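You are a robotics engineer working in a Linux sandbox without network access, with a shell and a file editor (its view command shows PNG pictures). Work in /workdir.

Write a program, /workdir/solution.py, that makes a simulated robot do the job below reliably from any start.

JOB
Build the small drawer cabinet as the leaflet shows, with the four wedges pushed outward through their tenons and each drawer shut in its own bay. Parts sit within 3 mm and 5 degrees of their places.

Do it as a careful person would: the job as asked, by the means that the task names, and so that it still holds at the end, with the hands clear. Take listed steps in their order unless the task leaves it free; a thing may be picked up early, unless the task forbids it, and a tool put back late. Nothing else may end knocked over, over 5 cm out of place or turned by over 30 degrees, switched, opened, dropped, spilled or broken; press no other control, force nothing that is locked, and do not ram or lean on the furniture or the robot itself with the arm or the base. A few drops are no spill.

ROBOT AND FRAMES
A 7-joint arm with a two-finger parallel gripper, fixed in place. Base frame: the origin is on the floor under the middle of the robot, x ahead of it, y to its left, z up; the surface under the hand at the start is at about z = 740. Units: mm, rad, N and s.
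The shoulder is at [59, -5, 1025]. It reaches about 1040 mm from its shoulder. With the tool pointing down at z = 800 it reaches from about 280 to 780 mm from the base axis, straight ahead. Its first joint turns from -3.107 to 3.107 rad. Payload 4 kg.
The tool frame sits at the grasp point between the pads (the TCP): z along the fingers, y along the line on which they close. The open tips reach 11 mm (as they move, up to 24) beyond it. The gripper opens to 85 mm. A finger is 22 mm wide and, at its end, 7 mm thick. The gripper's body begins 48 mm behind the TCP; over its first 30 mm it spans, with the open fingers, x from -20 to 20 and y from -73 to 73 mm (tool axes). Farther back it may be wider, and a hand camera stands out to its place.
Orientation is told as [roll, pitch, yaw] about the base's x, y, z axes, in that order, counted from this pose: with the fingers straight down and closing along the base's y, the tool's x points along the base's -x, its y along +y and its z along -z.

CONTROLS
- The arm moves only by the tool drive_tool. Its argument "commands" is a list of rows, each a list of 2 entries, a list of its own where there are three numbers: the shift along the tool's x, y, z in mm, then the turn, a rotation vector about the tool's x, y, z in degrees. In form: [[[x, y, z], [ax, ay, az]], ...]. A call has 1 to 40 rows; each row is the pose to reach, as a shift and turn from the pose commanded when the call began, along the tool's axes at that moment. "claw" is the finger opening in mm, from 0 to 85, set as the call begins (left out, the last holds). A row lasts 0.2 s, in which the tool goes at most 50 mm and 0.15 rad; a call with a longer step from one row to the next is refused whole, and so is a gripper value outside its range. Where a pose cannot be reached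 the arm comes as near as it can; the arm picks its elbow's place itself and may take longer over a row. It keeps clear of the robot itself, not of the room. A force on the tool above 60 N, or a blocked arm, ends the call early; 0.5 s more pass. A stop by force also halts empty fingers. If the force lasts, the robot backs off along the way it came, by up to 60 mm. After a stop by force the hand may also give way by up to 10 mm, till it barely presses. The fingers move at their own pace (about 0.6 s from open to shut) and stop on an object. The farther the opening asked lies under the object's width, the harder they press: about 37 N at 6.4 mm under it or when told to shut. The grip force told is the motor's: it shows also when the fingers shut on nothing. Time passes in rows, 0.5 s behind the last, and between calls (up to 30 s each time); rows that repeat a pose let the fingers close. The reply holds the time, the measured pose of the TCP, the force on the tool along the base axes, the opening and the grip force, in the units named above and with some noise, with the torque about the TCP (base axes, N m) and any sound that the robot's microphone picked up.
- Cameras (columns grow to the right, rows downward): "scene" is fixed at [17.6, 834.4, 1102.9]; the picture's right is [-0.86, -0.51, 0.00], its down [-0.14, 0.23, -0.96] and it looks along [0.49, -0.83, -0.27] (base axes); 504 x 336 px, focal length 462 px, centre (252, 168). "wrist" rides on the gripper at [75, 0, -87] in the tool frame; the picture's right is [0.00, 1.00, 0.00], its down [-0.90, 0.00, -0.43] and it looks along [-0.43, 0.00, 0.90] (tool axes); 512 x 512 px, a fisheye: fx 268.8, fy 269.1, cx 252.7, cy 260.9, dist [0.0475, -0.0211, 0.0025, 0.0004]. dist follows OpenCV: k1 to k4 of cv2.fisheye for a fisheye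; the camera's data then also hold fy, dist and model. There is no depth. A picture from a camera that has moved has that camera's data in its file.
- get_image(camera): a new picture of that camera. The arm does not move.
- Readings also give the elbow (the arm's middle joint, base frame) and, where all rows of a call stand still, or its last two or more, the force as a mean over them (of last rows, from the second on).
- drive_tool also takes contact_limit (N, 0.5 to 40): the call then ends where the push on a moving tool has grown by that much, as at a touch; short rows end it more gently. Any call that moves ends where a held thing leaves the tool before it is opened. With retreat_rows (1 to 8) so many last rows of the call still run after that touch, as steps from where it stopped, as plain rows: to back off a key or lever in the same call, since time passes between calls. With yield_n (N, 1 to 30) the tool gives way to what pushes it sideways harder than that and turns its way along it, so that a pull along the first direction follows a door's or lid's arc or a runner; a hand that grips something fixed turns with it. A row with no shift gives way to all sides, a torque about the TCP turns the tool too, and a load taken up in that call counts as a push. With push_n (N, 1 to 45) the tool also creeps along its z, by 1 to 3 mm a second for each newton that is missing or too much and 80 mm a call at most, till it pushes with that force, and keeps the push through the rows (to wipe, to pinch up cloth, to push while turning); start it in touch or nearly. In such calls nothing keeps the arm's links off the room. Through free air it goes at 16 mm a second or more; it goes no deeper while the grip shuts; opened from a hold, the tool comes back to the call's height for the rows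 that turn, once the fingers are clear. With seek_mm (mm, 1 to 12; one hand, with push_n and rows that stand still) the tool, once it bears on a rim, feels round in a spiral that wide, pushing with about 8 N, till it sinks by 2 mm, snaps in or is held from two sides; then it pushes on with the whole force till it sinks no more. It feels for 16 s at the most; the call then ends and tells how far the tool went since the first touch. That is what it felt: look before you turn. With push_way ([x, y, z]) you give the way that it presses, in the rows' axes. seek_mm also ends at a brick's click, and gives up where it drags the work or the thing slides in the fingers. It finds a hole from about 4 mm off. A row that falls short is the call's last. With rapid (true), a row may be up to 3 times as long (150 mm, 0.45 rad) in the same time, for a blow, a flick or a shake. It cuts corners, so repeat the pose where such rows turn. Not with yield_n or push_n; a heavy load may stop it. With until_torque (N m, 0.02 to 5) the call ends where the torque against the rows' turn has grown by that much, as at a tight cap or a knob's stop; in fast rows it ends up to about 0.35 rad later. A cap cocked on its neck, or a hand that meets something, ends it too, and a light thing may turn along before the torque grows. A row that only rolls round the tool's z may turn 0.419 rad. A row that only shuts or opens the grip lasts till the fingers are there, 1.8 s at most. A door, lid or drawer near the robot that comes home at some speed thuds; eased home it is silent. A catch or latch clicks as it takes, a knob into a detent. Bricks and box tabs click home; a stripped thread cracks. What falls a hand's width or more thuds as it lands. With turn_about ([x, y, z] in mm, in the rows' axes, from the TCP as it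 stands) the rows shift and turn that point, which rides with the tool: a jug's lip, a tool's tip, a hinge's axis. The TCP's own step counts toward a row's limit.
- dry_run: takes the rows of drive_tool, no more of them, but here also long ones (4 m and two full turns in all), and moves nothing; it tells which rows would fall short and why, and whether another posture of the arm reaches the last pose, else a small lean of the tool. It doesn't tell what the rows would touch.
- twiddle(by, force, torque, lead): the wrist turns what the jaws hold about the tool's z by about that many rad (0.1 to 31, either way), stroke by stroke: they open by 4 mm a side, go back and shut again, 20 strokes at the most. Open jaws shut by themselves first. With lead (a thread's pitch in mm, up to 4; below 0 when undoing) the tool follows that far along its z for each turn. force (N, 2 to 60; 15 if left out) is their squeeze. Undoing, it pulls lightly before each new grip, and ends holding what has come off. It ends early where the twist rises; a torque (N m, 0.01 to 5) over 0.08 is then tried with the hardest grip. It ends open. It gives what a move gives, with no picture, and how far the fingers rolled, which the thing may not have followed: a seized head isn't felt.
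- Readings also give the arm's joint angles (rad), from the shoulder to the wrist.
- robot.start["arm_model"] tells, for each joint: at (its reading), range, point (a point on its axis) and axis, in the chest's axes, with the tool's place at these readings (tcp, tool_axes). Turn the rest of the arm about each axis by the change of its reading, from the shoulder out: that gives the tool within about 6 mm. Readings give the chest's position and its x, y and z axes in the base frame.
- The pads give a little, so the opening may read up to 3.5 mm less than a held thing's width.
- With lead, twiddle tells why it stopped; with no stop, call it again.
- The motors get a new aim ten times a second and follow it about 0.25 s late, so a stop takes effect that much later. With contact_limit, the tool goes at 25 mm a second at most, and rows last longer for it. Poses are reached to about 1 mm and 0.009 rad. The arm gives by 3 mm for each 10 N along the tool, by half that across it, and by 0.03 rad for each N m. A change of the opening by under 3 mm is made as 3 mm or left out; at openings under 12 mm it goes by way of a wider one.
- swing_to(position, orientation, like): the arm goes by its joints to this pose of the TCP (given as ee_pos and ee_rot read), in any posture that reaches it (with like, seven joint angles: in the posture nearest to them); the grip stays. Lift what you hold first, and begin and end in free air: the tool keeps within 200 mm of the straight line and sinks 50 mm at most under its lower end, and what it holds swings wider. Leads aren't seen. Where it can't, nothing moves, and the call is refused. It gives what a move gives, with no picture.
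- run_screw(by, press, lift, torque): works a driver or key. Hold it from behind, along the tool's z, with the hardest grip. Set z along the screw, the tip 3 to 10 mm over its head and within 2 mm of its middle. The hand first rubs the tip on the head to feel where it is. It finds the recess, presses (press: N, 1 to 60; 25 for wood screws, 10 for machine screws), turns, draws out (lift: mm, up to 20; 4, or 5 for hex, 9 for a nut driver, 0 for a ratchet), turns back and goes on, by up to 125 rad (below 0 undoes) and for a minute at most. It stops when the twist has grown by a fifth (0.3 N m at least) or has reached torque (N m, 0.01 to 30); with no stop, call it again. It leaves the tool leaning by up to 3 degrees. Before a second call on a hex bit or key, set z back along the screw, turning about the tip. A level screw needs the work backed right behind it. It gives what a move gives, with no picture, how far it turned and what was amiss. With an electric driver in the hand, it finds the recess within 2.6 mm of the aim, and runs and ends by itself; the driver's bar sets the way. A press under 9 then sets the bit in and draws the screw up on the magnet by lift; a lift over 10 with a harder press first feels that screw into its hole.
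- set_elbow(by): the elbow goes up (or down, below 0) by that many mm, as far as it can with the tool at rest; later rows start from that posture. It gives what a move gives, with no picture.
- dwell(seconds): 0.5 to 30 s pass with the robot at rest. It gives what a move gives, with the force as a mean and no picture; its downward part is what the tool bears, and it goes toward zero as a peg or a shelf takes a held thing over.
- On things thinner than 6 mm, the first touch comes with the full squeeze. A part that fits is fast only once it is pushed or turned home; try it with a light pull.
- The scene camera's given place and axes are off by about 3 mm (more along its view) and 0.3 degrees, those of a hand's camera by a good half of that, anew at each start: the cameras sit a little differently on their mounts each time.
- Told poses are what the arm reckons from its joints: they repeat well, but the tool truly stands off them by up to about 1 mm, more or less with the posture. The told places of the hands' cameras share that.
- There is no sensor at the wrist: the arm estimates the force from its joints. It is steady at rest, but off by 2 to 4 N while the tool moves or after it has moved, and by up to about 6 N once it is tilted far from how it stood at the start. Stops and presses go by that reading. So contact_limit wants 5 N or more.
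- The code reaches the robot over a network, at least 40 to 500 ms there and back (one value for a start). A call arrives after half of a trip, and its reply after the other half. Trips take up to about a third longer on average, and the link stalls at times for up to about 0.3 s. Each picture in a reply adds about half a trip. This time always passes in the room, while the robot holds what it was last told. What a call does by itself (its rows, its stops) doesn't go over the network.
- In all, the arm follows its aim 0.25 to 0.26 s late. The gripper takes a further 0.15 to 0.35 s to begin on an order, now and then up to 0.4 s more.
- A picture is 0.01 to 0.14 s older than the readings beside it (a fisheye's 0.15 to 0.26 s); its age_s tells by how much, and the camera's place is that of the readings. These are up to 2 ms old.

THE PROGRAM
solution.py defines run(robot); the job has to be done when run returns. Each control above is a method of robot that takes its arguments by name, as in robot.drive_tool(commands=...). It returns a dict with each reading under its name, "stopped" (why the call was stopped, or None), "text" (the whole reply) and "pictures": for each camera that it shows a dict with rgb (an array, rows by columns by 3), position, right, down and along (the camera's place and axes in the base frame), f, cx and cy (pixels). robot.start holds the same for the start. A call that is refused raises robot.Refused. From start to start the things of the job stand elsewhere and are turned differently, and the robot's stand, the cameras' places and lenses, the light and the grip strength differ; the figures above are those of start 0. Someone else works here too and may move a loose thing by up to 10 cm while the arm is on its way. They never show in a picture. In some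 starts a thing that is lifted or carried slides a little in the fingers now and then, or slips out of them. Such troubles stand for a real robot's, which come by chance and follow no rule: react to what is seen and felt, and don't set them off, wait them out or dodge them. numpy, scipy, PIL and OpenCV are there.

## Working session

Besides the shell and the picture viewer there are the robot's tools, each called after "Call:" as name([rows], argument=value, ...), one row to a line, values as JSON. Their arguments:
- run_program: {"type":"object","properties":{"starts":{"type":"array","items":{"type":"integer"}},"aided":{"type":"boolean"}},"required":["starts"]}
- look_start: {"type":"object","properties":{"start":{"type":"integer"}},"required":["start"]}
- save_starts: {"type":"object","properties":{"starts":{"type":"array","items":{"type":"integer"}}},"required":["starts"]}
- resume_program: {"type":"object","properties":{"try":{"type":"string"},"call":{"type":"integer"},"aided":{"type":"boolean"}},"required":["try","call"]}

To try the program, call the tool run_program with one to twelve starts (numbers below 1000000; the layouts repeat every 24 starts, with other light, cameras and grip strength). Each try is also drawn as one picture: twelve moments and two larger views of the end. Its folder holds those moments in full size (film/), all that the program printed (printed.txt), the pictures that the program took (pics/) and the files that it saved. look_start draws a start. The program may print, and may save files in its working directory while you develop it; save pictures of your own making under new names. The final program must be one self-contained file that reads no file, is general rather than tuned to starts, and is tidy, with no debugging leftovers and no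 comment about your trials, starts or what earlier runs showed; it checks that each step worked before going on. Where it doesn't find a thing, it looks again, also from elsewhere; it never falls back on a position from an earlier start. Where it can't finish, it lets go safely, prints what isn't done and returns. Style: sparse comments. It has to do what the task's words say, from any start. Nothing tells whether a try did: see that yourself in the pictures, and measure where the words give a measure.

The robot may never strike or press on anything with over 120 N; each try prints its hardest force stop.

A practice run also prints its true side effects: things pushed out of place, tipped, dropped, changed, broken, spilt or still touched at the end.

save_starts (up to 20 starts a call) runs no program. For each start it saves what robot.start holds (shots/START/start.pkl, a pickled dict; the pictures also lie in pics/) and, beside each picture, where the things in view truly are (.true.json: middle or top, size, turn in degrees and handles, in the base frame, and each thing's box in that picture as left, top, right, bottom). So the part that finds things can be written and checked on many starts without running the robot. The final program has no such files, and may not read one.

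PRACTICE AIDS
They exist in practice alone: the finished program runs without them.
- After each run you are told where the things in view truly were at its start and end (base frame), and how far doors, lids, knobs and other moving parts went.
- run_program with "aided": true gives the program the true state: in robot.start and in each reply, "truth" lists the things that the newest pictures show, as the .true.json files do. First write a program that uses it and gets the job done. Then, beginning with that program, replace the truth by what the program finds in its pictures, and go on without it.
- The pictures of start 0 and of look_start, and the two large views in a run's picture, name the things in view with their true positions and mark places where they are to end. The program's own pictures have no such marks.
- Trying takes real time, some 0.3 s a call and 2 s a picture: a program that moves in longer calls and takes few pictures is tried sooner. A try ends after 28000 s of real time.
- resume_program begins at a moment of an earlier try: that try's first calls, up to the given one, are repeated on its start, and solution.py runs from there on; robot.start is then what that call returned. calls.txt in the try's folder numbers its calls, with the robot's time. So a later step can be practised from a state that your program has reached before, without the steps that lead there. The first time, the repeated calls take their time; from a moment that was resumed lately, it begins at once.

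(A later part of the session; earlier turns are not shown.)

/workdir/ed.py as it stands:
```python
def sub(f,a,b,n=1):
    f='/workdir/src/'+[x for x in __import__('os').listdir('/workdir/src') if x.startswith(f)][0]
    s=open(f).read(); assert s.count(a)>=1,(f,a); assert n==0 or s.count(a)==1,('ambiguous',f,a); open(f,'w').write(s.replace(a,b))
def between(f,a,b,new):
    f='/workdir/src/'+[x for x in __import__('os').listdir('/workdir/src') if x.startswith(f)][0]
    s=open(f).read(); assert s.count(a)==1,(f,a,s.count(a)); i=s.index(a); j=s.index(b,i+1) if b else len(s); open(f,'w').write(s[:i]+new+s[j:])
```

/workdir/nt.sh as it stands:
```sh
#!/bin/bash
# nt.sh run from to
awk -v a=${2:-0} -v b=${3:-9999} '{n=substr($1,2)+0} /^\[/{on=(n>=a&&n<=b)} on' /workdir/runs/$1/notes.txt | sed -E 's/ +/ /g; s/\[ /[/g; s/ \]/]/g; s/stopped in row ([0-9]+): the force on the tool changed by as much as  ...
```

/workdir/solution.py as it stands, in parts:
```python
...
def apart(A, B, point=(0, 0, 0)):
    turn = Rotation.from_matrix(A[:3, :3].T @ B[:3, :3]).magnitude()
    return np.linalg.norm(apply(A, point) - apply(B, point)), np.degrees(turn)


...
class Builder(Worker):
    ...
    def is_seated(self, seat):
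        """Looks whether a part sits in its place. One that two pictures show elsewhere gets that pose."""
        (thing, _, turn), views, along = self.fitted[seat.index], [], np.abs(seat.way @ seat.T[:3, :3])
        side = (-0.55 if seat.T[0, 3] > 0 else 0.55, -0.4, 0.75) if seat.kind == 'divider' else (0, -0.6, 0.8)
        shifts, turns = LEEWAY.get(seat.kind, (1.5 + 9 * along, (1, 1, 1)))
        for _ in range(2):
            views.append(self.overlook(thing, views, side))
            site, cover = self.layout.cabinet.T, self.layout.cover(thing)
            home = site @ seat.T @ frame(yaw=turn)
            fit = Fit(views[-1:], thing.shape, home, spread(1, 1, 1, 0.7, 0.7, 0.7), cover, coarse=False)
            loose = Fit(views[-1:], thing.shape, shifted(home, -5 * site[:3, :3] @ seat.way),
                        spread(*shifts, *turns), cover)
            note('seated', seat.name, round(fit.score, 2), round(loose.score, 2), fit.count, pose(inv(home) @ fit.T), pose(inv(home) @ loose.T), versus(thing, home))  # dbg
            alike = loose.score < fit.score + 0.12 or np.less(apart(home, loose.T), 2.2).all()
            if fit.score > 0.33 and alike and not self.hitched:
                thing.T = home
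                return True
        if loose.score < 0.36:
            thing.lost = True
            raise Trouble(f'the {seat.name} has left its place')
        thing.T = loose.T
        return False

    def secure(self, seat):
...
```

```bash
cd /workdir && for d in runs/037_* runs/03[3-6]_*; do echo $d; grep -E "seated.*divider|REDO" $d/notes.txt | sed -E 's/ +/ /g; s/\[ /[/g; s/([0-9])\. /\1 /g; s/seated //; s/divider //' | awk '{ if ($3=="REDO") print "REDO"; else print }' | sed -E 's/\] \[[^]]*\] \[/] [/' | cut -c1-170 | head -24; done 2>/dev/null | head -90
```

```text
runs/037_start10
[123 270] bottom 0.49 0.76 140 [0.55 -0.16 0.21 -0.47 0.04 0.32] [0.24 -3.44 2.23 -6.76 -0.52 -0.3 ] err [-0.1 1.2 -3.5] 0 tilt 7
[126 281] bottom 0.51 0.76 140 [0.68 -0.44 0.05 -0.52 0.05 0.69] [0.21 -3.91 2.02 -6.76 -0.29 -0.66] err [0.1 2.6 -3.5] -0 tilt 7
REDO
[144 310] bottom 0.6 0.71 137 [0.23 -1.02 -0.28 -0.07 -0.08 0.11] [-0.03 -1.56 -0.37 0.83 0.19 0.06] err [0.5 0.8 0.5] -0 tilt 0
[163 345] bottom 0.79 0.81 136 [0.42 0.02 -0.38 -0.11 0.21 0.28] [0.21 -0.36 -1.26 -1 0.06 0.64] err [0.5 0.6 0.5] -1 tilt 0
[166 354] bottom 0.7 0.73 108 [0.2 -0.61 -0.44 -0.09 0.12 -0.02] [-0.19 -0.81 -2.01 -0.43 -0.21 0.04] err [0.4 0.6 0.5] -0 tilt 0
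REDO
[185 386] bottom 0.78 0.8 136 [0.21 -0.26 -0.41 -0.15 0.24 0.2 ] [0.14 -0.95 -1.14 -1.18 0.04 0.61] err [0.8 0.5 0.5] -1 tilt 0
[188 396] bottom 0.7 0.73 108 [0.09 -0.84 -0.41 -0.01 0.09 -0.06] [-0.28 -0.91 -1.9 -0.05 -0.2 -0.14] err [0.4 0.5 0.5] -0 tilt 0
REDO
[212 442] bottom 0.8 0.82 136 [0.29 -0.28 -0.5 -0.11 0.23 0.2 ] [0.07 -0.6 -1.33 -0.82 0.11 0.48] err [0.6 0.4 0.5] -1 tilt 0
[214 448] bottom 0.7 0.74 108 [0.1 -0.82 -0.46 -0.05 0.09 0 ] [-0.27 -0.94 -2.14 -0.19 -0.34 -0.03] err [0.6 0.7 0.5] -0 tilt 0
REDO
[232 478] bottom 0.79 0.81 136 [0.47 -0.24 -0.54 -0.17 0.28 0.07] [0.31 -0.57 -1.48 -0.94 0.05 0.31] err [0.7 1.8 0.5] -1 tilt 0
[273 566] lower 0.61 0.62 108 [-0.15 0.27 -0.08 0.1 0.03 -0.23] [-0.86 0.43 1.32 -1.4 0.06 -0.94] err [-0.5 0.8 -0.5] -1 tilt 0
[312 642] upper 0.69 0.72 132 [-0 -0.62 -0.19 0.03 0.08 0.11] [0.54 -1.32 0.7 -0.52 0.15 0.47] err [1.3 0.8 -0.5] -1 tilt 0
runs/037_start14
[150 326] bottom 0.62 0.74 108 [0.33 0.04 -0.07 -0.14 -0.04 0.21] [-0.25 -4.09 2.91 -6.99 0.03 -0.5 ] err [-0.1 2 -3.5] 0 tilt 7
[152 332] bottom 0.46 0.6 108 [0.63 -0.46 0.26 -0.37 0.15 0.7 ] [0.2 -4.19 1.45 -6.17 0.03 -0.18] err [0.1 2.2 -3.5] 0 tilt 7
REDO
[169 359] bottom 0.71 0.75 108 [0.18 -0.82 -0.28 0.2 0.01 -0.23] [0.41 -0.15 -1.44 1.7 0.01 -0.17] err [-0.5 1 0.5] 0 tilt 0
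[188 396] bottom 0.8 0.83 109 [0.74 -0.44 -1.43 -0.04 0.35 0.08] [0.04 -0.37 -2.25 -0.41 0.29 0.4 ] err [-0.1 0.8 0.5] -0 tilt 0
[191 406] bottom 0.73 0.76 140 [0.29 -0.62 -0.47 -0.28 0.29 0.04] [0.09 -1.17 -1.61 -1.31 0.04 0.37] err [-0.3 1 0.5] 0 tilt 0
REDO
[210 444] bottom 0.82 0.86 111 [0.46 -0.39 -1.32 -0.1 0.33 0.27] [-0.13 -0.35 -2.01 -0.47 0.26 0.65] err [-0.6 -0.1 0.5] -0 tilt 0
[298 616] lower 0.62 0.64 134 [-0.08 -0.04 -0.15 -0.06 0.07 0.24] [0.15 -1.25 0.42 -1.36 0.16 0.74] err [-0.6 1.1 -0.5] -180 tilt 0
[337 691] upper 0.78 0.82 132 [-0.23 -0.37 -0.38 -0.3 0.18 0.22] [-0.12 -1.23 -0.51 -1.45 0.03 0.73] err [0.8 -0.2 -0.5] -0 tilt 0
runs/037_start19
[128 361] bottom 0.62 0.71 133 [0.51 -0.28 -0.08 -0.15 0.03 0.21] [-0.34 -4.37 3.91 -6.82 0.31 -0.37] err [0.3 1.6 -3.5] 0 tilt 7
[130 368] bottom 0.5 0.68 108 [0.74 -0.8 0.16 -0.42 0.13 0.83] [0.49 -5.25 0.98 -7.23 0.09 -0.54] err [-0.4 1.8 -3.5] -0 tilt 7
REDO
[147 402] bottom 0.74 0.77 108 [0.03 -0.9 -0.3 0.17 -0.04 -0.05] [0.3 -0.17 -1.26 1.75 -0.19 0.05] err [0.1 0.6 0.5] -0 tilt 0
[166 445] bottom 0.78 0.8 136 [0.39 0.12 -0.22 -0.17 0.21 0.15] [0.24 -0.39 -1.25 -1.2 0.03 0.48] err [-0.3 0.3 0.5] -0 tilt 0
[168 453] bottom 0.67 0.72 140 [0.53 -0.48 -0.64 -0.3 0.26 -0.07] [0.31 -1.35 -1.87 -2.22 -0.06 0.32] err [-0.7 -0.1 0.5] 0 tilt 0
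REDO
[187 494] bottom 0.8 0.82 136 [0.4 -0.1 -0.32 -0.08 0.19 0.08] [0.39 -0.48 -0.95 -0.7 0.02 0.26] err [-0.3 -0.2 0.5] -0 tilt 0
[189 502] bottom 0.66 0.69 140 [0.44 -1.03 -0.64 -0.12 0.2 -0.09] [0.25 -1.47 -1.89 -0.86 -0.12 0.06] err [-0.7 -0.3 0.5] -0 tilt 0
REDO
[208 541] bottom 0.79 0.81 136 [0.65 -0.05 -0.39 -0.16 0.27 -0.03] [0.53 -0.4 -1.34 -0.98 0.09 0.17] err [-0.6 0.4 0.5] -0 tilt 0
[250 648] lower 0.79 0.81 116 [0.66 0.89 0.24 -0.29 0.06 0.11] [0.64 1.03 0.28 -0.51 0.08 0.05] err [-1.4 -0.6 -0.5] -0 tilt 0
[292 745] upper 0.82 0.83 128 [0.41 0.17 -0.19 -0.12 0.24 0.28] [0.34 -0.22 -0.44 -0.73 0.26 0.48] err [-0.2 0.4 -0.5] -0 tilt 0
runs/037_start2
[147 342] bottom 0.66 0.7 108 [0.65 -0.41 0.04 -0.13 0.01 0.39] [0.54 -3.61 1.58 1.56 -0.07 0.89] err [-0.6 1.4 -3.5] 0 tilt 7
[149 348] bottom 0.44 0.69 108 [0.8 -0.24 0.24 -0.38 0.13 0.6 ] [0.67 -4.2 2.15 -6.59 -0.47 -0.17] err [-0.3 1.3 -3.5] 0 tilt 7
REDO
[167 380] bottom 0.69 0.74 108 [-0.16 -0.25 -0.15 -0.06 -0.13 -0.11] [-0.13 -1.31 -0.84 -2.44 -0.1 -0.51] err [-0.7 0.5 0.5] 0 tilt 0
[185 420] bottom 0.77 0.79 136 [0.44 -0.12 -0.38 -0.1 0.24 0.07] [0.22 -0.48 -1.51 -0.97 0.09 0.35] err [-1.3 0.9 0.5] 1 tilt 0
[187 427] bottom 0.69 0.72 140 [0.66 -0.47 -0.61 -0.22 0.26 0.08] [0.45 -1.16 -1.61 -1.64 0.06 0.51] err [-1.8 1 0.5] 1 tilt 0
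REDO
[206 462] bottom 0.75 0.79 136 [0.59 -0.11 -0.47 -0.15 0.27 0.07] [0.37 -0.42 -1.97 -1.26 -0.02 0.3 ] err [-1.4 0.8 0.5] 0 tilt 0
[248 553] lower 0.8 0.83 101 [-0.17 -0.68 -0.68 -0.09 0.19 0.27] [-0.17 -1.19 -0.67 -0.61 0.29 0.74] err [-0.3 1.5 -0.5] -0 tilt 0
[358 876] upper 0.67 0.72 142 [0.48 0.47 -0.29 -0.13 0.15 0.12] [0.75 0.18 0.55 -1.26 0.48 0.67] err [-1.6 -1.1 -0.5] -0 tilt 0
[361 886] upper 0.75 0.74 99 [0.56 0.84 -0.23 -0.18 0.15 0.18] [1.07 -0.35 2.78 -2.08 1.18 0.82] err [-2.2 -0.9 -0.5] -0 tilt 0
REDO
[378 918] upper 0.7 0.74 133 [0.18 0.67 0.02 -0.3 0.09 0.01] [0.67 0.22 1.13 -1.31 0.36 0.5 ] err [-1.7 -0.9 -0.5] 1 tilt 0
[381 927] upper 0.77 0.72 101 [0.33 0.64 0 -0.1 0.01 -0.01] [0.81 -0.3 3.42 -2.37 1.31 0.79] err [-1.9 -0.7 -0.5] 1 tilt 0
REDO
[398 960] upper 0.66 0.72 128 [0.23 0.7 -0.08 -0.29 0.17 0.18] [2.68 -0.93 8.46 3.39 -1.34 -1.57] err [-1.1 -0.7 -0.5] -0 tilt 0
[400 967] upper 0.69 0.7 111 [0.23 0.06 0.3 0.06 -0.08 0.04] [0.3 -7.19 2.99 1.04 1.3 -0.13] err [-1.3 -0.9 -0.5] -0 tilt 0
REDO
[426 1017] upper 0.71 0.77 129 [-0.04 -2.49 -0.76 -0.1 0.23 -0.34] [0.54 -4.35 0.01 -1.8 0.22 0.19] err [0.1 3.2 -0.5] 0 tilt 0
[428 1024] upper 0.72 0.82 105 [0.11 -2.26 -0.6 -0.18 0.27 -0.36] [0.16 -4.13 -1.03 -2.06 0.07 -0.03] err [-0.2 3.2 -0.5] 1 tilt 0
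REDO
[455 1076] upper 0.72 0.73 140 [0.1 0.28 -0.08 -0.27 0.09 -0.08] [0.37 -0.27 0.45 -1.07 0.18 0.24] err [-1.6 -0.5 -0.5] 1 tilt 0
runs/033_start12
[43 314] bottom 0.63 0.71 122 [0.33 -0.2 -0.1 0.1 0.03 0 ] [0.43 1.44 2.55 -2.31 0.08 0.29] err [0.6 -0.9 0.5] -0 tilt 0
[61 356] bottom 0.47 0.84 136 [0.56 0.47 0.11 0.6 -0.07 -0.66] [0.28 3.76 1.73 6.88 -0.38 -0.11] err [0.3 0.5 -3.5] 0 tilt 7
[63 362] bottom 0.4 0.69 108 [0.61 0.4 0.11 0.32 0.08 -0.48] [-0.27 4.95 2.4 7.96 0.54 -0.48] err [0.4 0.8 -3.5] 0 tilt 7
REDO
[82 394] bottom 0.8 0.83 136 [-0.24 -0.09 -0.31 0.24 -0.32 0.27] [0.05 0.5 -0.57 1.15 -0.55 0.66] err [-0.8 -0.1 0.5] -1 tilt 0
[122 473] lower 0.81 0.83 116 [0.84 1.15 0 -0.31 0.12 0.18] [0.68 0.99 -0.37 -0.89 0.1 0.39] err [-1.1 -2.1 -0.5] 0 tilt 0
[160 552] upper 0.79 0.8 116 [0.76 0.95 -0.04 -0.32 0.15 0.08] [0.53 0.58 -0.33 -1.1 0.26 0.31] err [-1.3 -1.4 -0.5] 0 tilt 0
runs/034_start13
runs/035_start11
runs/035_start13
runs/035_start14
runs/035_start17
runs/036_start11
[136 302] bottom 0.51 0.77 140 [0.74 -0.8 0.16 -0.46 0.01 0.48] [0.39 -4.58 2.33 -6.99 -0.57 -0.22] err [-0 0.9 -3.5] -0 tilt 7
[140 314] bottom 0.49 0.69 140 [0.76 -0.75 0.03 -0.48 0.02 0.62] [-0 -4.52 2.7 -6.54 -0.29 -0.46] err [0.7 1.2 -3.5] -0 tilt 7
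REDO
[160 353] bottom 0.68 0.71 140 [-0.27 -0.46 -0.57 -0.16 -0.27 -0.25] [-0.09 -1.26 -1.01 -1.48 -0.3 -0.82] err [-1.3 0.7 0.5] -0 tilt 0
[180 390] bottom 0.78 0.81 136 [0.23 0.13 -0.23 -0.29 0.19 0.07] [0.13 -0.41 -0.7 -1.23 0.1 0.34] err [-0.8 -0.8 0.5] 1 tilt 0
[271 580] lower 0.71 0.74 129 [-0.54 -1.43 -0.41 0.11 0.18 0.32] [-0.1 -2.54 -0.27 -0.66 -0.19 0.82] err [1.3 1.6 -0.5] 180 tilt 0
[317 664] upper 0.82 0.84 128 [0.25 0.08 -0.26 -0.27 0.26 0.16] [0.33 -0.75 -0.24 -1.26 0.22 0.51] err [-0.4 -0 -0.5] -0 tilt 0
runs/036_start13
[137 302] bottom 0.64 0.77 133 [0.18 -0.52 -0.19 -0.14 -0.11 -0.11] [0.1 -0.25 -0.25 2.55 -0.04 -0.03] err [1.6 -0.1 0.5] -0 tilt 0
[139 308] bottom 0.73 0.77 108 [-0.58 -0.87 -0.73 0.03 -0.26 -0.12] [-0.01 -0.7 -2.67 0.41 0.03 0.04] err [0.6 -1.4 0.5] -0 tilt 0
[157 346] bottom 0.77 0.8 136 [0.55 -0.16 -0.49 -0.16 0.32 0.14] [0.22 -0.56 -1.81 -1.13 0.16 0.55] err [1 0.1 0.5] -0 tilt 0
```

```bash
cd /workdir && tail -3 runs/037_start19/solution.py; W=200 ./nt.sh 037_start19 148 208 | grep -E "pushed|ready|REDO|==|skew|MISS" 
```

```text
        exec(AFTER); b.update()
    return True
SKEW = {"divider": [(0,-3),(0,-1.5),(0,3),(0,0),(0,-2.5),(0,0),(0,3),(0,0),(0,3)], "top": [(-2.0,0)]}
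[150 410] == bottom divider [426.13 486.23 794.8 0.79 0.47] 22 0
[160 435] ready bottom divider [-0.33 0.59 -0.11 0.1 0.01 0.03] F [0.2 -3.5 -0.8]
[162 437] pushed False F [1.3 -0.6 -1.1] missing [-0.54 -1.73 -7.72] lean [-0.07 0.05 0.01] err [-1.2 -1.7 -0.1] 0 t0
[168 453] REDO
[181 483] ready bottom divider [-0.21 0.22 -0.61 0.05 -0.22 -0.1] F [-0.8 -3.8 -1.6]
[183 486] pushed True F [-3.4 -4.5 8.2] missing [-0.33 -0.87 -5.77] lean [-0.12 -0.12 -0.11] err [-0.7 -0.1 -1.4] 0 t3
[189 502] REDO
[202 531] ready bottom divider [0.38 0.43 0.25 0.01 -0.06 -0.02] F [0.8 -2.4 -2.3]
[204 533] pushed True F [3 0 -0.9] missing [-0.45 1.43 -0.77] lean [-0.03 -0.04 -0.03] err [-1.1 -0.2 -1.4] -0 t1
```

```bash
cd /workdir && cat src/f_hand.py
```

```text
# ---------------------------------------------------------------- looking and handling

class Worker:
    """Moves about, keeps the layout up to date, and takes and sets down things."""

    def __init__(self, robot):
        self.arm = Arm(robot)
        self.chain, self.layout = self.arm.chain, Layout(self.arm.chain)
        self.finder = self.held = self.grip = self.gripped = self.hold = self.feet = None
        self.droop = 0.0

    def planner(self, opening=None):
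        gaps = {round(min(self.arm.gap, 85))} | ({round(opening)} if opening is not None else set())
        body = [gripper_balls(gap) for gap in gaps]
        if not self.held:
            lost = [(T, box) for t in self.layout.things if t.lost for T in self.slots(t) for box in SHAPES[t.kind].boxes]
            return Planner(self.chain, self.layout.solids(extra=lost), np.vstack(body), 45)
        for droop in {0, self.droop / 2, self.droop}:
            body.append(moved_balls(self.hold @ frame(-droop * self.grip.up), self.held.shape.balls()))
        return Planner(self.chain, self.layout.solids(self.held), np.vstack(body), 32, self.layout.hazard)

    def reach(self, T, then=(), opening=None, easy=False):
        """Goes to a pose if there is a way. The fingers take their opening on the way if they have room for it."""
        arm = self.arm
        arm.raise_elbow()
        late = opening is not None and self.planner(opening).clearance(arm.aim) < min(3, self.planner().clearance(arm.aim))
        poses = self.planner(None if late else opening).route(arm.q, arm.aim, T, then, easy)
        if poses is None:
            return False
        arrived = arm.glide(poses, **({} if opening is None or late else {'claw': float(opening)}))
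        if arm.reply['stopped']:
            raise Trouble('the arm was stopped on its way')
        if late and arrived:
            arm.claw(opening)
        arm.settle()
        return arrived

    def unwind(self, goal=None):
        """Takes the hand high up, and the arm back to its usual posture, from where a goal is easy to reach."""
        def over(T, radius):
            azimuth, (heading, tilt) = np.clip(self.chain.polar(T[:3, 3])[1], -0.5, 0.9), tool_state(T)[3:]
            return tool_pose(*self.chain.place(radius, azimuth), 1190 if self.held else 1130, heading, tilt / 3)

        arm = self.arm
        for radius in (440, 520, 370):
            high, planner = over(arm.aim, radius), self.planner()
            poses = planner.route(arm.q, arm.aim, high) or planner.route(None, arm.aim, high)
            if poses and arm.glide(poses):
                usual = high if self.held else self.lookout(self.chain.polar(high[:3, 3])[1], radius, 1130, 0)
                with contextlib.suppress(arm.robot.Refused):
                    return arm.swing(usual if goal is None else over(goal, radius))

    def go(self, T, then=(), opening=None):
        if not self.reach(T, then, opening):
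            note('no route', pose(T), self.arm.q)  # dbg
            self.unwind(T)
            if not self.reach(T, then, opening):
                self.layout.barred.append(T)
                raise Trouble('the arm finds no way')

    def lookout(self, azimuth, radius, height, tilt):
        return tool_pose(*self.chain.place(radius, azimuth), height, azimuth, np.radians(tilt))

    def scan(self, xs, radius, height, tilt):
        """Pictures from above, in the directions of these places along the table."""
        views = []
        for x in xs:
            azimuth = min(1.25, self.chain.polar(apply(self.layout.room, (x, 0, 0)))[1])
            if self.reach(self.lookout(azimuth, radius, height, tilt), opening=0):
                views.append(self.arm.look())
        return views

    def outlooks(self, thing, distance, earlier, across, side):
        """Poses from where a thing shows well, the best first."""
        planner, cover = self.planner(), self.layout.cover(thing, self.held)
        points = apply(thing.T, grid(*np.linspace(thing.shape.lo + 3, thing.shape.hi - 3, 3).T))
        centre, azimuth, options = thing.centre, self.chain.polar(thing.centre)[1], []
        for turn, tilt, scale in itertools.product(range(-150, 181, 30), (-20, 0, 20, 40, 58), (1, 1.3, 1.7)):
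            T = tool_pose(0, 0, 0, azimuth + np.radians(turn), np.radians(tilt))
            T = shifted(T, centre - apply(T, (75 - 0.11 * distance * scale, 0, distance * scale - 87)))
            if self.chain.slack(T) < 8 or planner.clearance(T, 20) < 20:
                continue
            eye = (T @ self.arm.hand_eye)[:3, 3]
            shift, angle = apart(self.arm.aim, T)
            held = [(T @ self.hold, box) for box in self.held.shape.boxes] if self.held else []
            price = shift / 500 + angle / 150 + abs(turn) / 300 + abs(tilt) / 70 + 2 * scale + self.chain.strain(T)
            price += 6 * Boxes(cover + held).hide(eye, points).mean()
            price += sum(2.5 * np.exp(-(apart(view.tool, T)[1] / 60) ** 2) for view in earlier)
            if across is not None:
                price += 5 * max(0, 0.55 - abs(unit(eye - centre) @ across))
            if side is not None:
                price += 4 * np.arccos(unit(eye - centre) @ unit(side))
            options.append((price, T))
        return [T for _, T in sorted(options, key=lambda option: option[0])]

    def watch(self, thing, distance, earlier=(), across=None, side=None):
        """A picture of a thing from near by, taken otherwise than the earlier ones."""
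        for count in (5, 15):
            poses = self.outlooks(thing, distance, earlier, across, side)[:count]
            for easy, T in itertools.product((True, False), poses):
                if self.reach(T, opening=None if self.held or self.arm.gap < 32 else 0, easy=easy):
                    view = self.arm.look()
                    if self.held:
                        self.held.T = view.tool @ self.hold
                    return view
            note('no view')  # dbg
            if poses:
                self.unwind()
        raise Unseen(f'no view of the {thing.kind}')

    def calibrate(self):
        arm = self.arm
        arm.move(shifted(arm.aim, Z * max(0, 1090 - arm.aim[2, 3])), claw=85.0)
        arm.swing(self.lookout(np.radians(30), 400, 1120, 10))
        for azimuth in (50, 10, 70, None):
            if arm.calibrate(arm.look()):
                return
            if azimuth is None:
                raise Failure('the fingers do not show in the hand camera')
            self.go(self.lookout(np.radians(azimuth), 490, 1120, 12))

    def find_rack(self):
        arm, views = self.arm, []
        for azimuth in (30, 62, 5, 72, -25):
            self.go(self.lookout(np.radians(azimuth), 490, 1120, 12), opening=0)
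            views.append(arm.look())
            self.finder = Finder(views)
            found = views[1:] and self.finder.find(views, 'kit', (frame((0, 0, TABLE)), (-400, 1000, -800, 1000)), [], 8)
            if found:
                return views, frame((*found[0].T[:2, 3], TABLE), yaw_of(found[0].T))
        raise Trouble('the rack is nowhere to be seen')

    def collect(self, views, kinds):
        """Adds the things of these kinds that the views show, and returns the kinds that are still missing."""
        layout, missing = self.layout, []
        for kind in dict.fromkeys(kinds):
            need = kinds.count(kind)
            fits = self.finder.find(views, kind, (layout.room, (-280, 860, -240, 400)), layout.cover(), 2 * need + 1)
            layout.things += [Thing(kind, fit.T) for fit in fits[:need]]
            missing += [kind] * (need - len(fits))
        return missing

    def sweeps(self):
        """Pictures of the whole table, from one side after another."""
        views = []
        for xs, *stance in (((-120, 120, 330, 520), 660, 1050, 22), ((600, 350, 100, -150), 430, 1060, 5),
                            ((-200, 0, 220, 420, 640), 610, 1000, 45), ((680, 430, 200, -50), 590, 1010, 0)):
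            views = views[-5:] + self.scan(xs, *stance)
            yield views

    def hunt(self, views, kinds):
        for views in itertools.chain([views], self.sweeps()):
            kinds = self.collect(views, kinds)
            if not kinds:
                return
        raise Trouble('not found: ' + ', '.join(kinds))

    def survey(self):
        layout = self.layout
        views, room = self.find_rack()
        layout.furnish(room)
        layout.things = [Thing(kind, room @ T, racked=True) for kind, T in RACKED]
        layout.walls.append((room, (320, 860, 150, 470, 0, 270)))
        views += self.scan((-100, 130, 360, 600), 590, 1090, 14)
        self.hunt(views, ['plinth'])
        plinth = layout.cabinet = layout.things[-1]
        if not self.confirm(plinth):
            raise Trouble('the plinth does not show clearly')
        note('height', plinth.T[2, 3])  # dbg
        if abs(plinth.T[2, 3] - TABLE) < 2.5:
            plinth.T = level(plinth.T, room)
        self.finder.depth_doubt = 0.0
        layout.furnish(Fit(views, SHAPES['kit'], level(room, plinth.T), spread(5, 5, 0, 0, 0, 1), plinth.boxes()).T)
        layout.things = [Thing(kind, layout.room @ T, racked=True) for kind, T in RACKED] + [plinth]
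        self.hunt(views, ['top', 'shelf', 'shelf', *DRAWERS, *['wedge'] * 4])
        layout.leaflet = self.finder.leaflet(views, layout.room, layout.cover())
        layout.furniture += layout.leaflet
        for thing in layout.things:
            thing.unsure = thing.kind == 'wedge'
        for thing in layout.things:  # dbg
            note(thing.kind, pose(inv(layout.room) @ thing.T), versus(thing))  # dbg

    def follow(self, thing, views, reach=6.0):
        """Measures a thing that should be about where it was. Tells whether it is."""
        size = np.linalg.norm((thing.shape.hi - thing.shape.lo)[:2])
        limits = sliding(thing.T, reach, self.finder.depth_doubt, min(8.0, 110 * reach / size))
        if thing.racked:
            limits = spread(2.5 * reach if thing.kind == 'back' else 2.5, 2.5, 0.3, 0.7, 0.7, 1.5)
        fit = Fit(views, thing.shape, thing.T, limits, self.layout.cover(thing), (0, 0, 0) if thing.racked else None)
        note('follow', thing.kind, round(fit.score, 2), fit.count, pose(inv(thing.T) @ fit.T), versus(thing, fit.T))  # dbg
        merit = fit.score + (0.12 * self.finder.marked(views, 'wedge', fit.T, []) if thing.kind == 'wedge' else 0)
        if merit > (0.33 if thing.racked or self.layout.fallen(thing) else 0.45) and fit.count > 20:
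            thing.T = fit.T
            return True
        return False

    def refind(self, thing, view):
        """Looks round the place where a loose thing was."""
        area = frame((*thing.T[:2, 3], self.layout.room[2, 3])), (-220, 220, -220, 220)
        fits = self.finder.find([view], thing.kind, area, self.layout.cover(thing))
        if fits:
            note('moved', thing.kind, pose(inv(thing.T) @ fits[0].T))  # dbg
            thing.T = fits[0].T
        return bool(fits)

    def review(self, view, *without):
        """Follows the loose things that a picture shows well."""
        for thing in self.layout.things:
            if thing.racked or thing in without or thing.shape is not SHAPES[thing.kind] or self.layout.fallen(thing):
                continue
            points = apply(thing.T, grid(*np.linspace(thing.shape.lo, thing.shape.hi, 4).T[:2], [thing.shape.hi[2] / 2]))
            if (np.linalg.norm(thing.centre - view.eye) < 330
                    and view.sees(points, Boxes(self.layout.cover(thing))).mean() > 0.9):
                thing.unsure = not self.follow(thing, [view], 4.0)
                if thing.unsure:
                    self.refind(thing, view)

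    def confirm(self, thing):
        """Looks at an upright thing from near by. Tells whether its place and its front are sure."""
        views = []
        for _ in range(3):
            across = {'wedge': thing.T[:3, 0], 'plinth': thing.T[:3, 1]}.get(thing.kind)
            view = self.watch(thing, max(150, 0.8 * thing.shape.size), views, across)
            views.append(view)
            if not self.follow(thing, [view]):
                if not thing.racked and (self.refind(thing, view) or self.refind(thing, self.watch(thing, 330, views))):
                    views = []
                elif len(views) > 1:
                    return False
                continue
            self.review(view, thing)
            if thing.kind not in MARKS and thing.kind != 'wedge':
                return True
            fit = self.finder.prove(views, thing.kind, thing.T, self.layout.cover(thing), 4.0)
            note('inspect', thing.kind, round(fit.score, 2), round(fit.lead, 2), versus(thing, fit.T))  # dbg
            if fit.merit > 0.47 and fit.lead > 0.07:
                thing.T = fit.T
                return True
        return False

    def inspect(self, thing):
        """Makes sure where a thing lies, and looks for it if it is not where it was."""
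        if not thing.lost and not self.layout.fallen(thing) and not self.confirm(thing):
            note('TROUBLE (gone)', thing.kind)  # dbg
            thing.lost = True
        if thing.lost and not self.seek(thing):
            raise Failure(f'the {thing.kind} is nowhere to be seen')
        thing.unsure = thing.lost = False

    def update(self):
        """Looks at the things that are in doubt."""
        for _ in self.layout.things:
            for thing in sorted((t for t in self.layout.things if t.unsure or t.lost), key=lambda t: not t.lost)[:1]:
                thing.unsure = False
                with contextlib.suppress(Unseen):
                    self.inspect(thing)

    def slots(self, thing):
        """The free places in the rack that a part fits in."""
        poses = [self.layout.room @ T for kind, T in RACKED if kind == thing.kind]
        return [T for T in poses if all(apart(T, other.T)[0] > 9 for other in self.layout.things if other is not thing)]

    def peer(self, thing, distance, reach, **how):
        """Looks for a part round where it is thought to be, from places side by side."""
        layout, views = self.layout, [self.watch(thing, distance, **how)]
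        middle, planner = self.arm.aim, self.planner()
        for angle in np.radians([20, 110, 200, 290]):
            step = views[0].camera[:3, :2] @ (np.cos(angle), np.sin(angle)) * distance / 5
            poses = [shifted(middle, offset) for offset in (step, step + 30 * Z, step / 2, step + 60 * Z)]
            if any(planner.clearance(T) > 20 and self.reach(T, easy=True) for T in poses):
                views.append(self.arm.look())
        if len(views) < 3:
            raise Unseen(f'no room to look at the {thing.kind}')
        dump(self, thing, views, reach)  # dbg
        drawings = [(T, (-55, 55, -22, 0, 45, 310)) for T, _ in layout.leaflet]
        return Sighting(self.finder, views, thing.kind, thing.centre, reach, layout.cover(thing) + drawings,
                        layout.solids(thing, extra=drawings), self.slots(thing))

    def examine(self, thing, first):
        """Looks from the side too at a part that a sighting seems to show. Tells whether it is there."""
        shape, sightings, pool = SHAPES[thing.kind], [first], first.likeliest()
        note('sighted', thing.kind, len(first.cloud), [(round(float(f.merit), 2), round(lean_of(f.T))) for f in pool], pool and (pose(pool[0].T).round(), versus(thing, pool[0].T)))  # dbg
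        if not pool or pool[0].merit < 0.52:
            return False
        thing.T, thing.shape = pool[0].T, shape
        for _ in range(2):
            across = unit(np.cross(thing.T[:3, np.argmax(shape.hi - shape.lo)] + 0.01 * X, Z))
            with contextlib.suppress(Unseen):
                sightings.append(self.peer(thing, max(190, shape.size), shape.size / 2 + 40, across=across,
                                           earlier=[sighting.views[0] for sighting in sightings[1:]]))
                pool += sightings[-1].likeliest([fit.T for fit in pool[:3]])
            checks = max(([sighting.check(fit) for sighting in sightings] for fit in pool),
                         key=lambda fits: sum(fit.merit for fit in fits))
            best, second = sorted(checks + checks[:1] * (len(checks) < 2), key=lambda fit: -fit.merit)[:2]
            note('examine', [round(float(f.merit), 2) for f in checks], best.bonus, pose(best.T).round(), versus(thing, best.T))  # dbg
            thing.T = best.T
            if second.merit > 0.75 and thing.kind != 'wedge':
                break
        reach = 25 if thing.kind == 'back' else 8
        thing.racked = lean_of(best.T) < 4 and any(apart(best.T, slot)[0] < reach for slot in first.slots)
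        return best.merit > 0.7 and second.merit > 0.55

    def seek(self, thing):
        """Looks for a part that may lie anyhow, first where it was last and then all over the table."""
        room, was = self.layout.room, thing.T
        haze = Shape((-130, 130, -130, 130, 0, max(60, 0.8 * thing.shape.hi[2])))
        last = np.r_[thing.centre[:2], room[2, 3]]
        places = sorted(apply(room, grid(span(-160, 740, 225), (-110, 90, 290), [0])), key=lambda p: np.linalg.norm(p - last))
        looks = [(place, Z) for place in (last, *places)]
        looks[5:5] = [(last, room[:3, :3] @ side) for side in ((0, -1, 1), (0, 1, 1.5))]
        try:
            for place, side in looks:
                thing.T, thing.shape, thing.racked = frame(place), haze, False
                with contextlib.suppress(Unseen):
                    if self.examine(thing, self.peer(thing, 260, 230, side=side)):
                        was = thing.T
                        return True
        finally:
            thing.T, thing.shape = was, SHAPES[thing.kind]
        return False

    def take(self, thing, grip, squared=False):
        """Grips a thing. With squared, the fingers stand as if it were level."""
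        def poses():
            T = level(thing.T, thing.T) if squared else thing.T
            return T, hand_at(T, grip, grip.away), T @ grip.T

        arm, (planned, above, G) = self.arm, poses()
        self.go(above, [G], grip.opening)
        view = arm.look()
        there = self.follow(thing, [view], 4.0)
        if not there or apart(planned, thing.T)[0] > 5:
            thing.lost = not there and self.layout.fallen(thing)
            raise Trouble(f'the {thing.kind} has moved')
        self.review(view, thing)
        if any(other.unsure for other in self.layout.things):
            raise Trouble('something has been moved')
        T, above, G = poses()
        if self.layout.pick_price(T, grip, self.layout.solids(thing), -0.5) == np.inf:
            raise Trouble(f'something is in the way of the {thing.kind}')
        if arm.drive([above] + line(above, G, 5) + [G], contact_limit=12.0):
            reached = arm.tool
            arm.claw(0)
            note('gripped', thing.kind, 'gap', arm.gap, 'off', pose(inv(G) @ reached), 'F', arm.force)  # dbg
            if abs(arm.gap - grip.width) < 3:
                self.held, self.grip, self.droop = thing, grip, 0.0
                if not squared:
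                    thing.origin = thing.T
                self.hold = self.gripped = pinched(grip, reached, thing.T)
                self.feet = self.see_feet(arm.look()) if thing.kind == 'back' else {}
                return
        arm.claw(grip.opening)
        arm.move(above)
        thing.lost = True
        raise Trouble(f'the {thing.kind} could not be gripped')

    def lift(self):
        arm = self.arm
        heights = (60, 40) if self.held.racked else (36,)
        height = next((h for h in heights if self.chain.slack(shifted(arm.aim, Z * h)) > 10), 25)
        low, high = shifted(arm.aim, Z * 20), shifted(arm.aim, Z * height)
        arm.glide(line(arm.aim, low, 7) + line(low, high, 15))
        self.check_grip()
        if self.held.kind == 'back' and self.see_held(arm.look()) < 0.3:
            self.droop = 15.0
            raise Trouble('the back has slid in the fingers')

    def gripping(self):
        return self.held is not None and abs(self.arm.gap - self.grip.width) < 3

    def check_grip(self):
        if not self.gripping():
            raise Trouble(f'the {self.held.kind} has slipped out')

    def see_feet(self, view):
        """For each lower corner of the held back that shows: how much of an edge there is, by offset."""
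        cover = self.layout.cover(self.held) + gripper_boxes(view.tool, view.gap)
        found = [Edges(view.of_hand(), foot, view.tool @ self.gripped, cover, 16) for foot in FEET]
        return {k: gaussian_filter1d(e.peaks()[0].mean(0), 1.5) for k, e in enumerate(found) if e.count > 3}

    def has_slid(self, view):
        """Whether a corner of the held back shows elsewhere than when it was gripped."""
        feet = self.see_feet(view)
        for k in feet.keys() & self.feet.keys():
            offsets = np.linspace(-16, 16, len(feet[k]))
            alike = np.correlate(feet[k], self.feet[k] * np.exp(-0.5 * (offsets / 6) ** 2), 'same')
            note('foot', k, offsets[alike.argmax()], (alike[np.abs(offsets) <= 1].max() * 100).round(1), (alike.max() * 100).round(1), offsets[self.feet[k].argmax()], self.feet[k].max().round(2), offsets[feet[k].argmax()], feet[k].max().round(2))  # dbg
            if alike[np.abs(offsets) <= 1].max() < 0.25 * alike.max():
                return True
        return False

    def see_held(self, view, reach=9.0):
        """Measures how the held thing lies in the fingers, which leave it free only in the plane of the pads."""
        self.check_grip()
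        thing, closing = self.held, np.abs(self.grip.T[:3, 1]).round()
        T, pivot = view.tool @ self.gripped, inv(self.gripped)[:3, 3]
        cover = self.layout.cover(thing) + gripper_boxes(view.tool, view.gap)

        def fitted(shifts, turn, coarse):
            limits = spread(*np.where(closing, 0.6, shifts), *np.where(closing, turn, 0.25))
            return Fit([view.of_hand()], thing.shape, T, limits, cover, pivot, coarse)

        edge_on = thing.kind in EDGE_ON and self.grip.width < 10
        if edge_on or thing.kind == 'wedge':
            fit, wide = fitted((1.2, 1.2, 0), 0, False), fitted((0, reach, 0), 0, thing.kind == 'wedge')
        else:
            fit, wide = fitted(1.2, 0.8, False), fitted(reach, 9, True)
        note('held', thing.kind, round(fit.score, 2), round(wide.score, 2), fit.count, pose(inv(T) @ fit.T), pose(inv(T) @ wide.T), versus(thing, fit.T), 'nominal', versus(thing, T))  # dbg
        if not edge_on and wide.score > fit.score + 0.05:
            fit, self.gripped = wide, inv(view.tool) @ wide.T
        thing.T = fit.T if fit.score > 0.25 else T
        self.hold = inv(view.tool) @ thing.T
        return fit.score

    def let_go(self, way):
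        arm, thing = self.arm, self.held
        thing.T, self.held = arm.tool @ self.hold, None
        arm.claw(release_opening(self.grip))
        arm.glide(line(arm.aim, shifted(arm.aim, way * 0.3), 8) + line(shifted(arm.aim, way * 0.3), shifted(arm.aim, way), 20))

    def set_down(self, T):
        """Sets the held thing down, unless it meets something on the way there. Tells whether it did."""
        arm, thing, rolled = self.arm, self.held, self.grip.up[2] < 0.5
        height = (80 if thing.kind == 'back' else 45) + self.droop
        self.go(shifted(T, Z * height) @ inv(self.hold), [T @ inv(self.hold)])
        self.check_grip()
        view = arm.look()
        if not rolled:
            self.see_held(view)
        thing.T = view.tool @ self.hold
        self.review(view, thing)
        high, low = arm.aim, shifted(T, -Z * 0.7) @ inv(self.hold)
        arm.move(shifted(low, Z * (height - 20)), 15)
        arm.drive(line(arm.aim, low, 4) + [low], contact_limit=12.0)
        self.check_grip()
        early = (arm.tool - low)[2, 3] > (8 if thing.kind in EDGE_ON else 5) + self.droop
        if early and apart(T, thing.origin)[0] > 1:
            note('TROUBLE (early)', arm.tool[2, 3] - low[2, 3])  # dbg
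            arm.move(high, 12)
            for other in self.layout.crowd(moved_balls(T, thing.shape.balls()), 110, thing, self.layout.cabinet):
                other.unsure = True
            return False
        over = Z * (apply(T, thing.shape.corners)[:, 2].max() + 40 - low[2, 3])
        self.let_go(over if rolled else (hand_at(T, self.grip, self.grip.away) - T @ self.grip.T)[:3, 3])
        thing.T, thing.lost = T, rolled or early or self.droop > 0
        return True

    def drag(self, thing, T, way):
        """Presses the fingertips on a thing and draws it along."""
        arm = self.arm
        self.go(shifted(T, 30 * Z), [T, shifted(T, way)], 0)
        arm.move(shifted(T, 5 * Z), 8)
        rows = [arm.aim] * 7 + line(arm.aim, shifted(arm.aim, way), 5)
        arm.drive(rows + rows[-1:], push_n=7.0, push_way=(-arm.aim[2, :3]).tolist())
        note('dragged', thing.kind, way, pose(inv(shifted(T, way)) @ arm.tool), arm.force, arm.reply['text'][:300])  # dbg
        arm.move(shifted(arm.aim, 35 * Z), 12)
        arm.aim, thing.T, thing.lost = arm.tool, shifted(thing.T, way), True

    def carry(self, thing, grip, T):
        self.take(thing, grip)
        self.lift()
        if not self.set_down(T):
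            self.set_down(thing.origin)
            raise Trouble(f'something lies where the {thing.kind} was to go')
        thing.racked = False
```

```bash
cd /workdir && ./r - <<'E'
from ed import *
sub('g', """            alike = loose.score < fit.score + 0.12 or np.less(apart(home, loose.T), 2.2).all()
            if fit.score > 0.33 and alike and not self.hitched:
""", """            alike = fit.score > 0.33 and (loose.score < fit.score + 0.12 or np.less(apart(home, loose.T), 2.2).all())
            if alike and not self.hitched:
""")
sub('g', """        thing.T = loose.T
        return False
""", """        thing.T = home if alike else loose.T
        return False
""")
E
./mk.sh && tail -3 solution.py && cat mk.sh build.py
```

```text
2764 lines
            t.T, t.lost, t.racked = frame((*now, 740)), True, False
        exec(AFTER); b.update()
    return True
#!/bin/bash
cd /workdir && python3 build.py dbg && sed -i "s/^LIMIT = 99/LIMIT = ${1:-99}/" solution.py
import sys,glob,re
mode=sys.argv[1]; extra=sys.argv[2:]
s=''.join(open(f).read() for f in sorted(glob.glob('/workdir/src/*.py')))
for f in extra: s+=open(f).read()
if mode=='final': s=''.join(l for l in s.splitlines(True) if not l.rstrip().endswith('# dbg'))
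else: s+=open('/workdir/debug.py').read()
compile(s,'solution.py','exec'); open('/workdir/solution.py','w').write(s); print(len(s.splitlines()),'lines')
```

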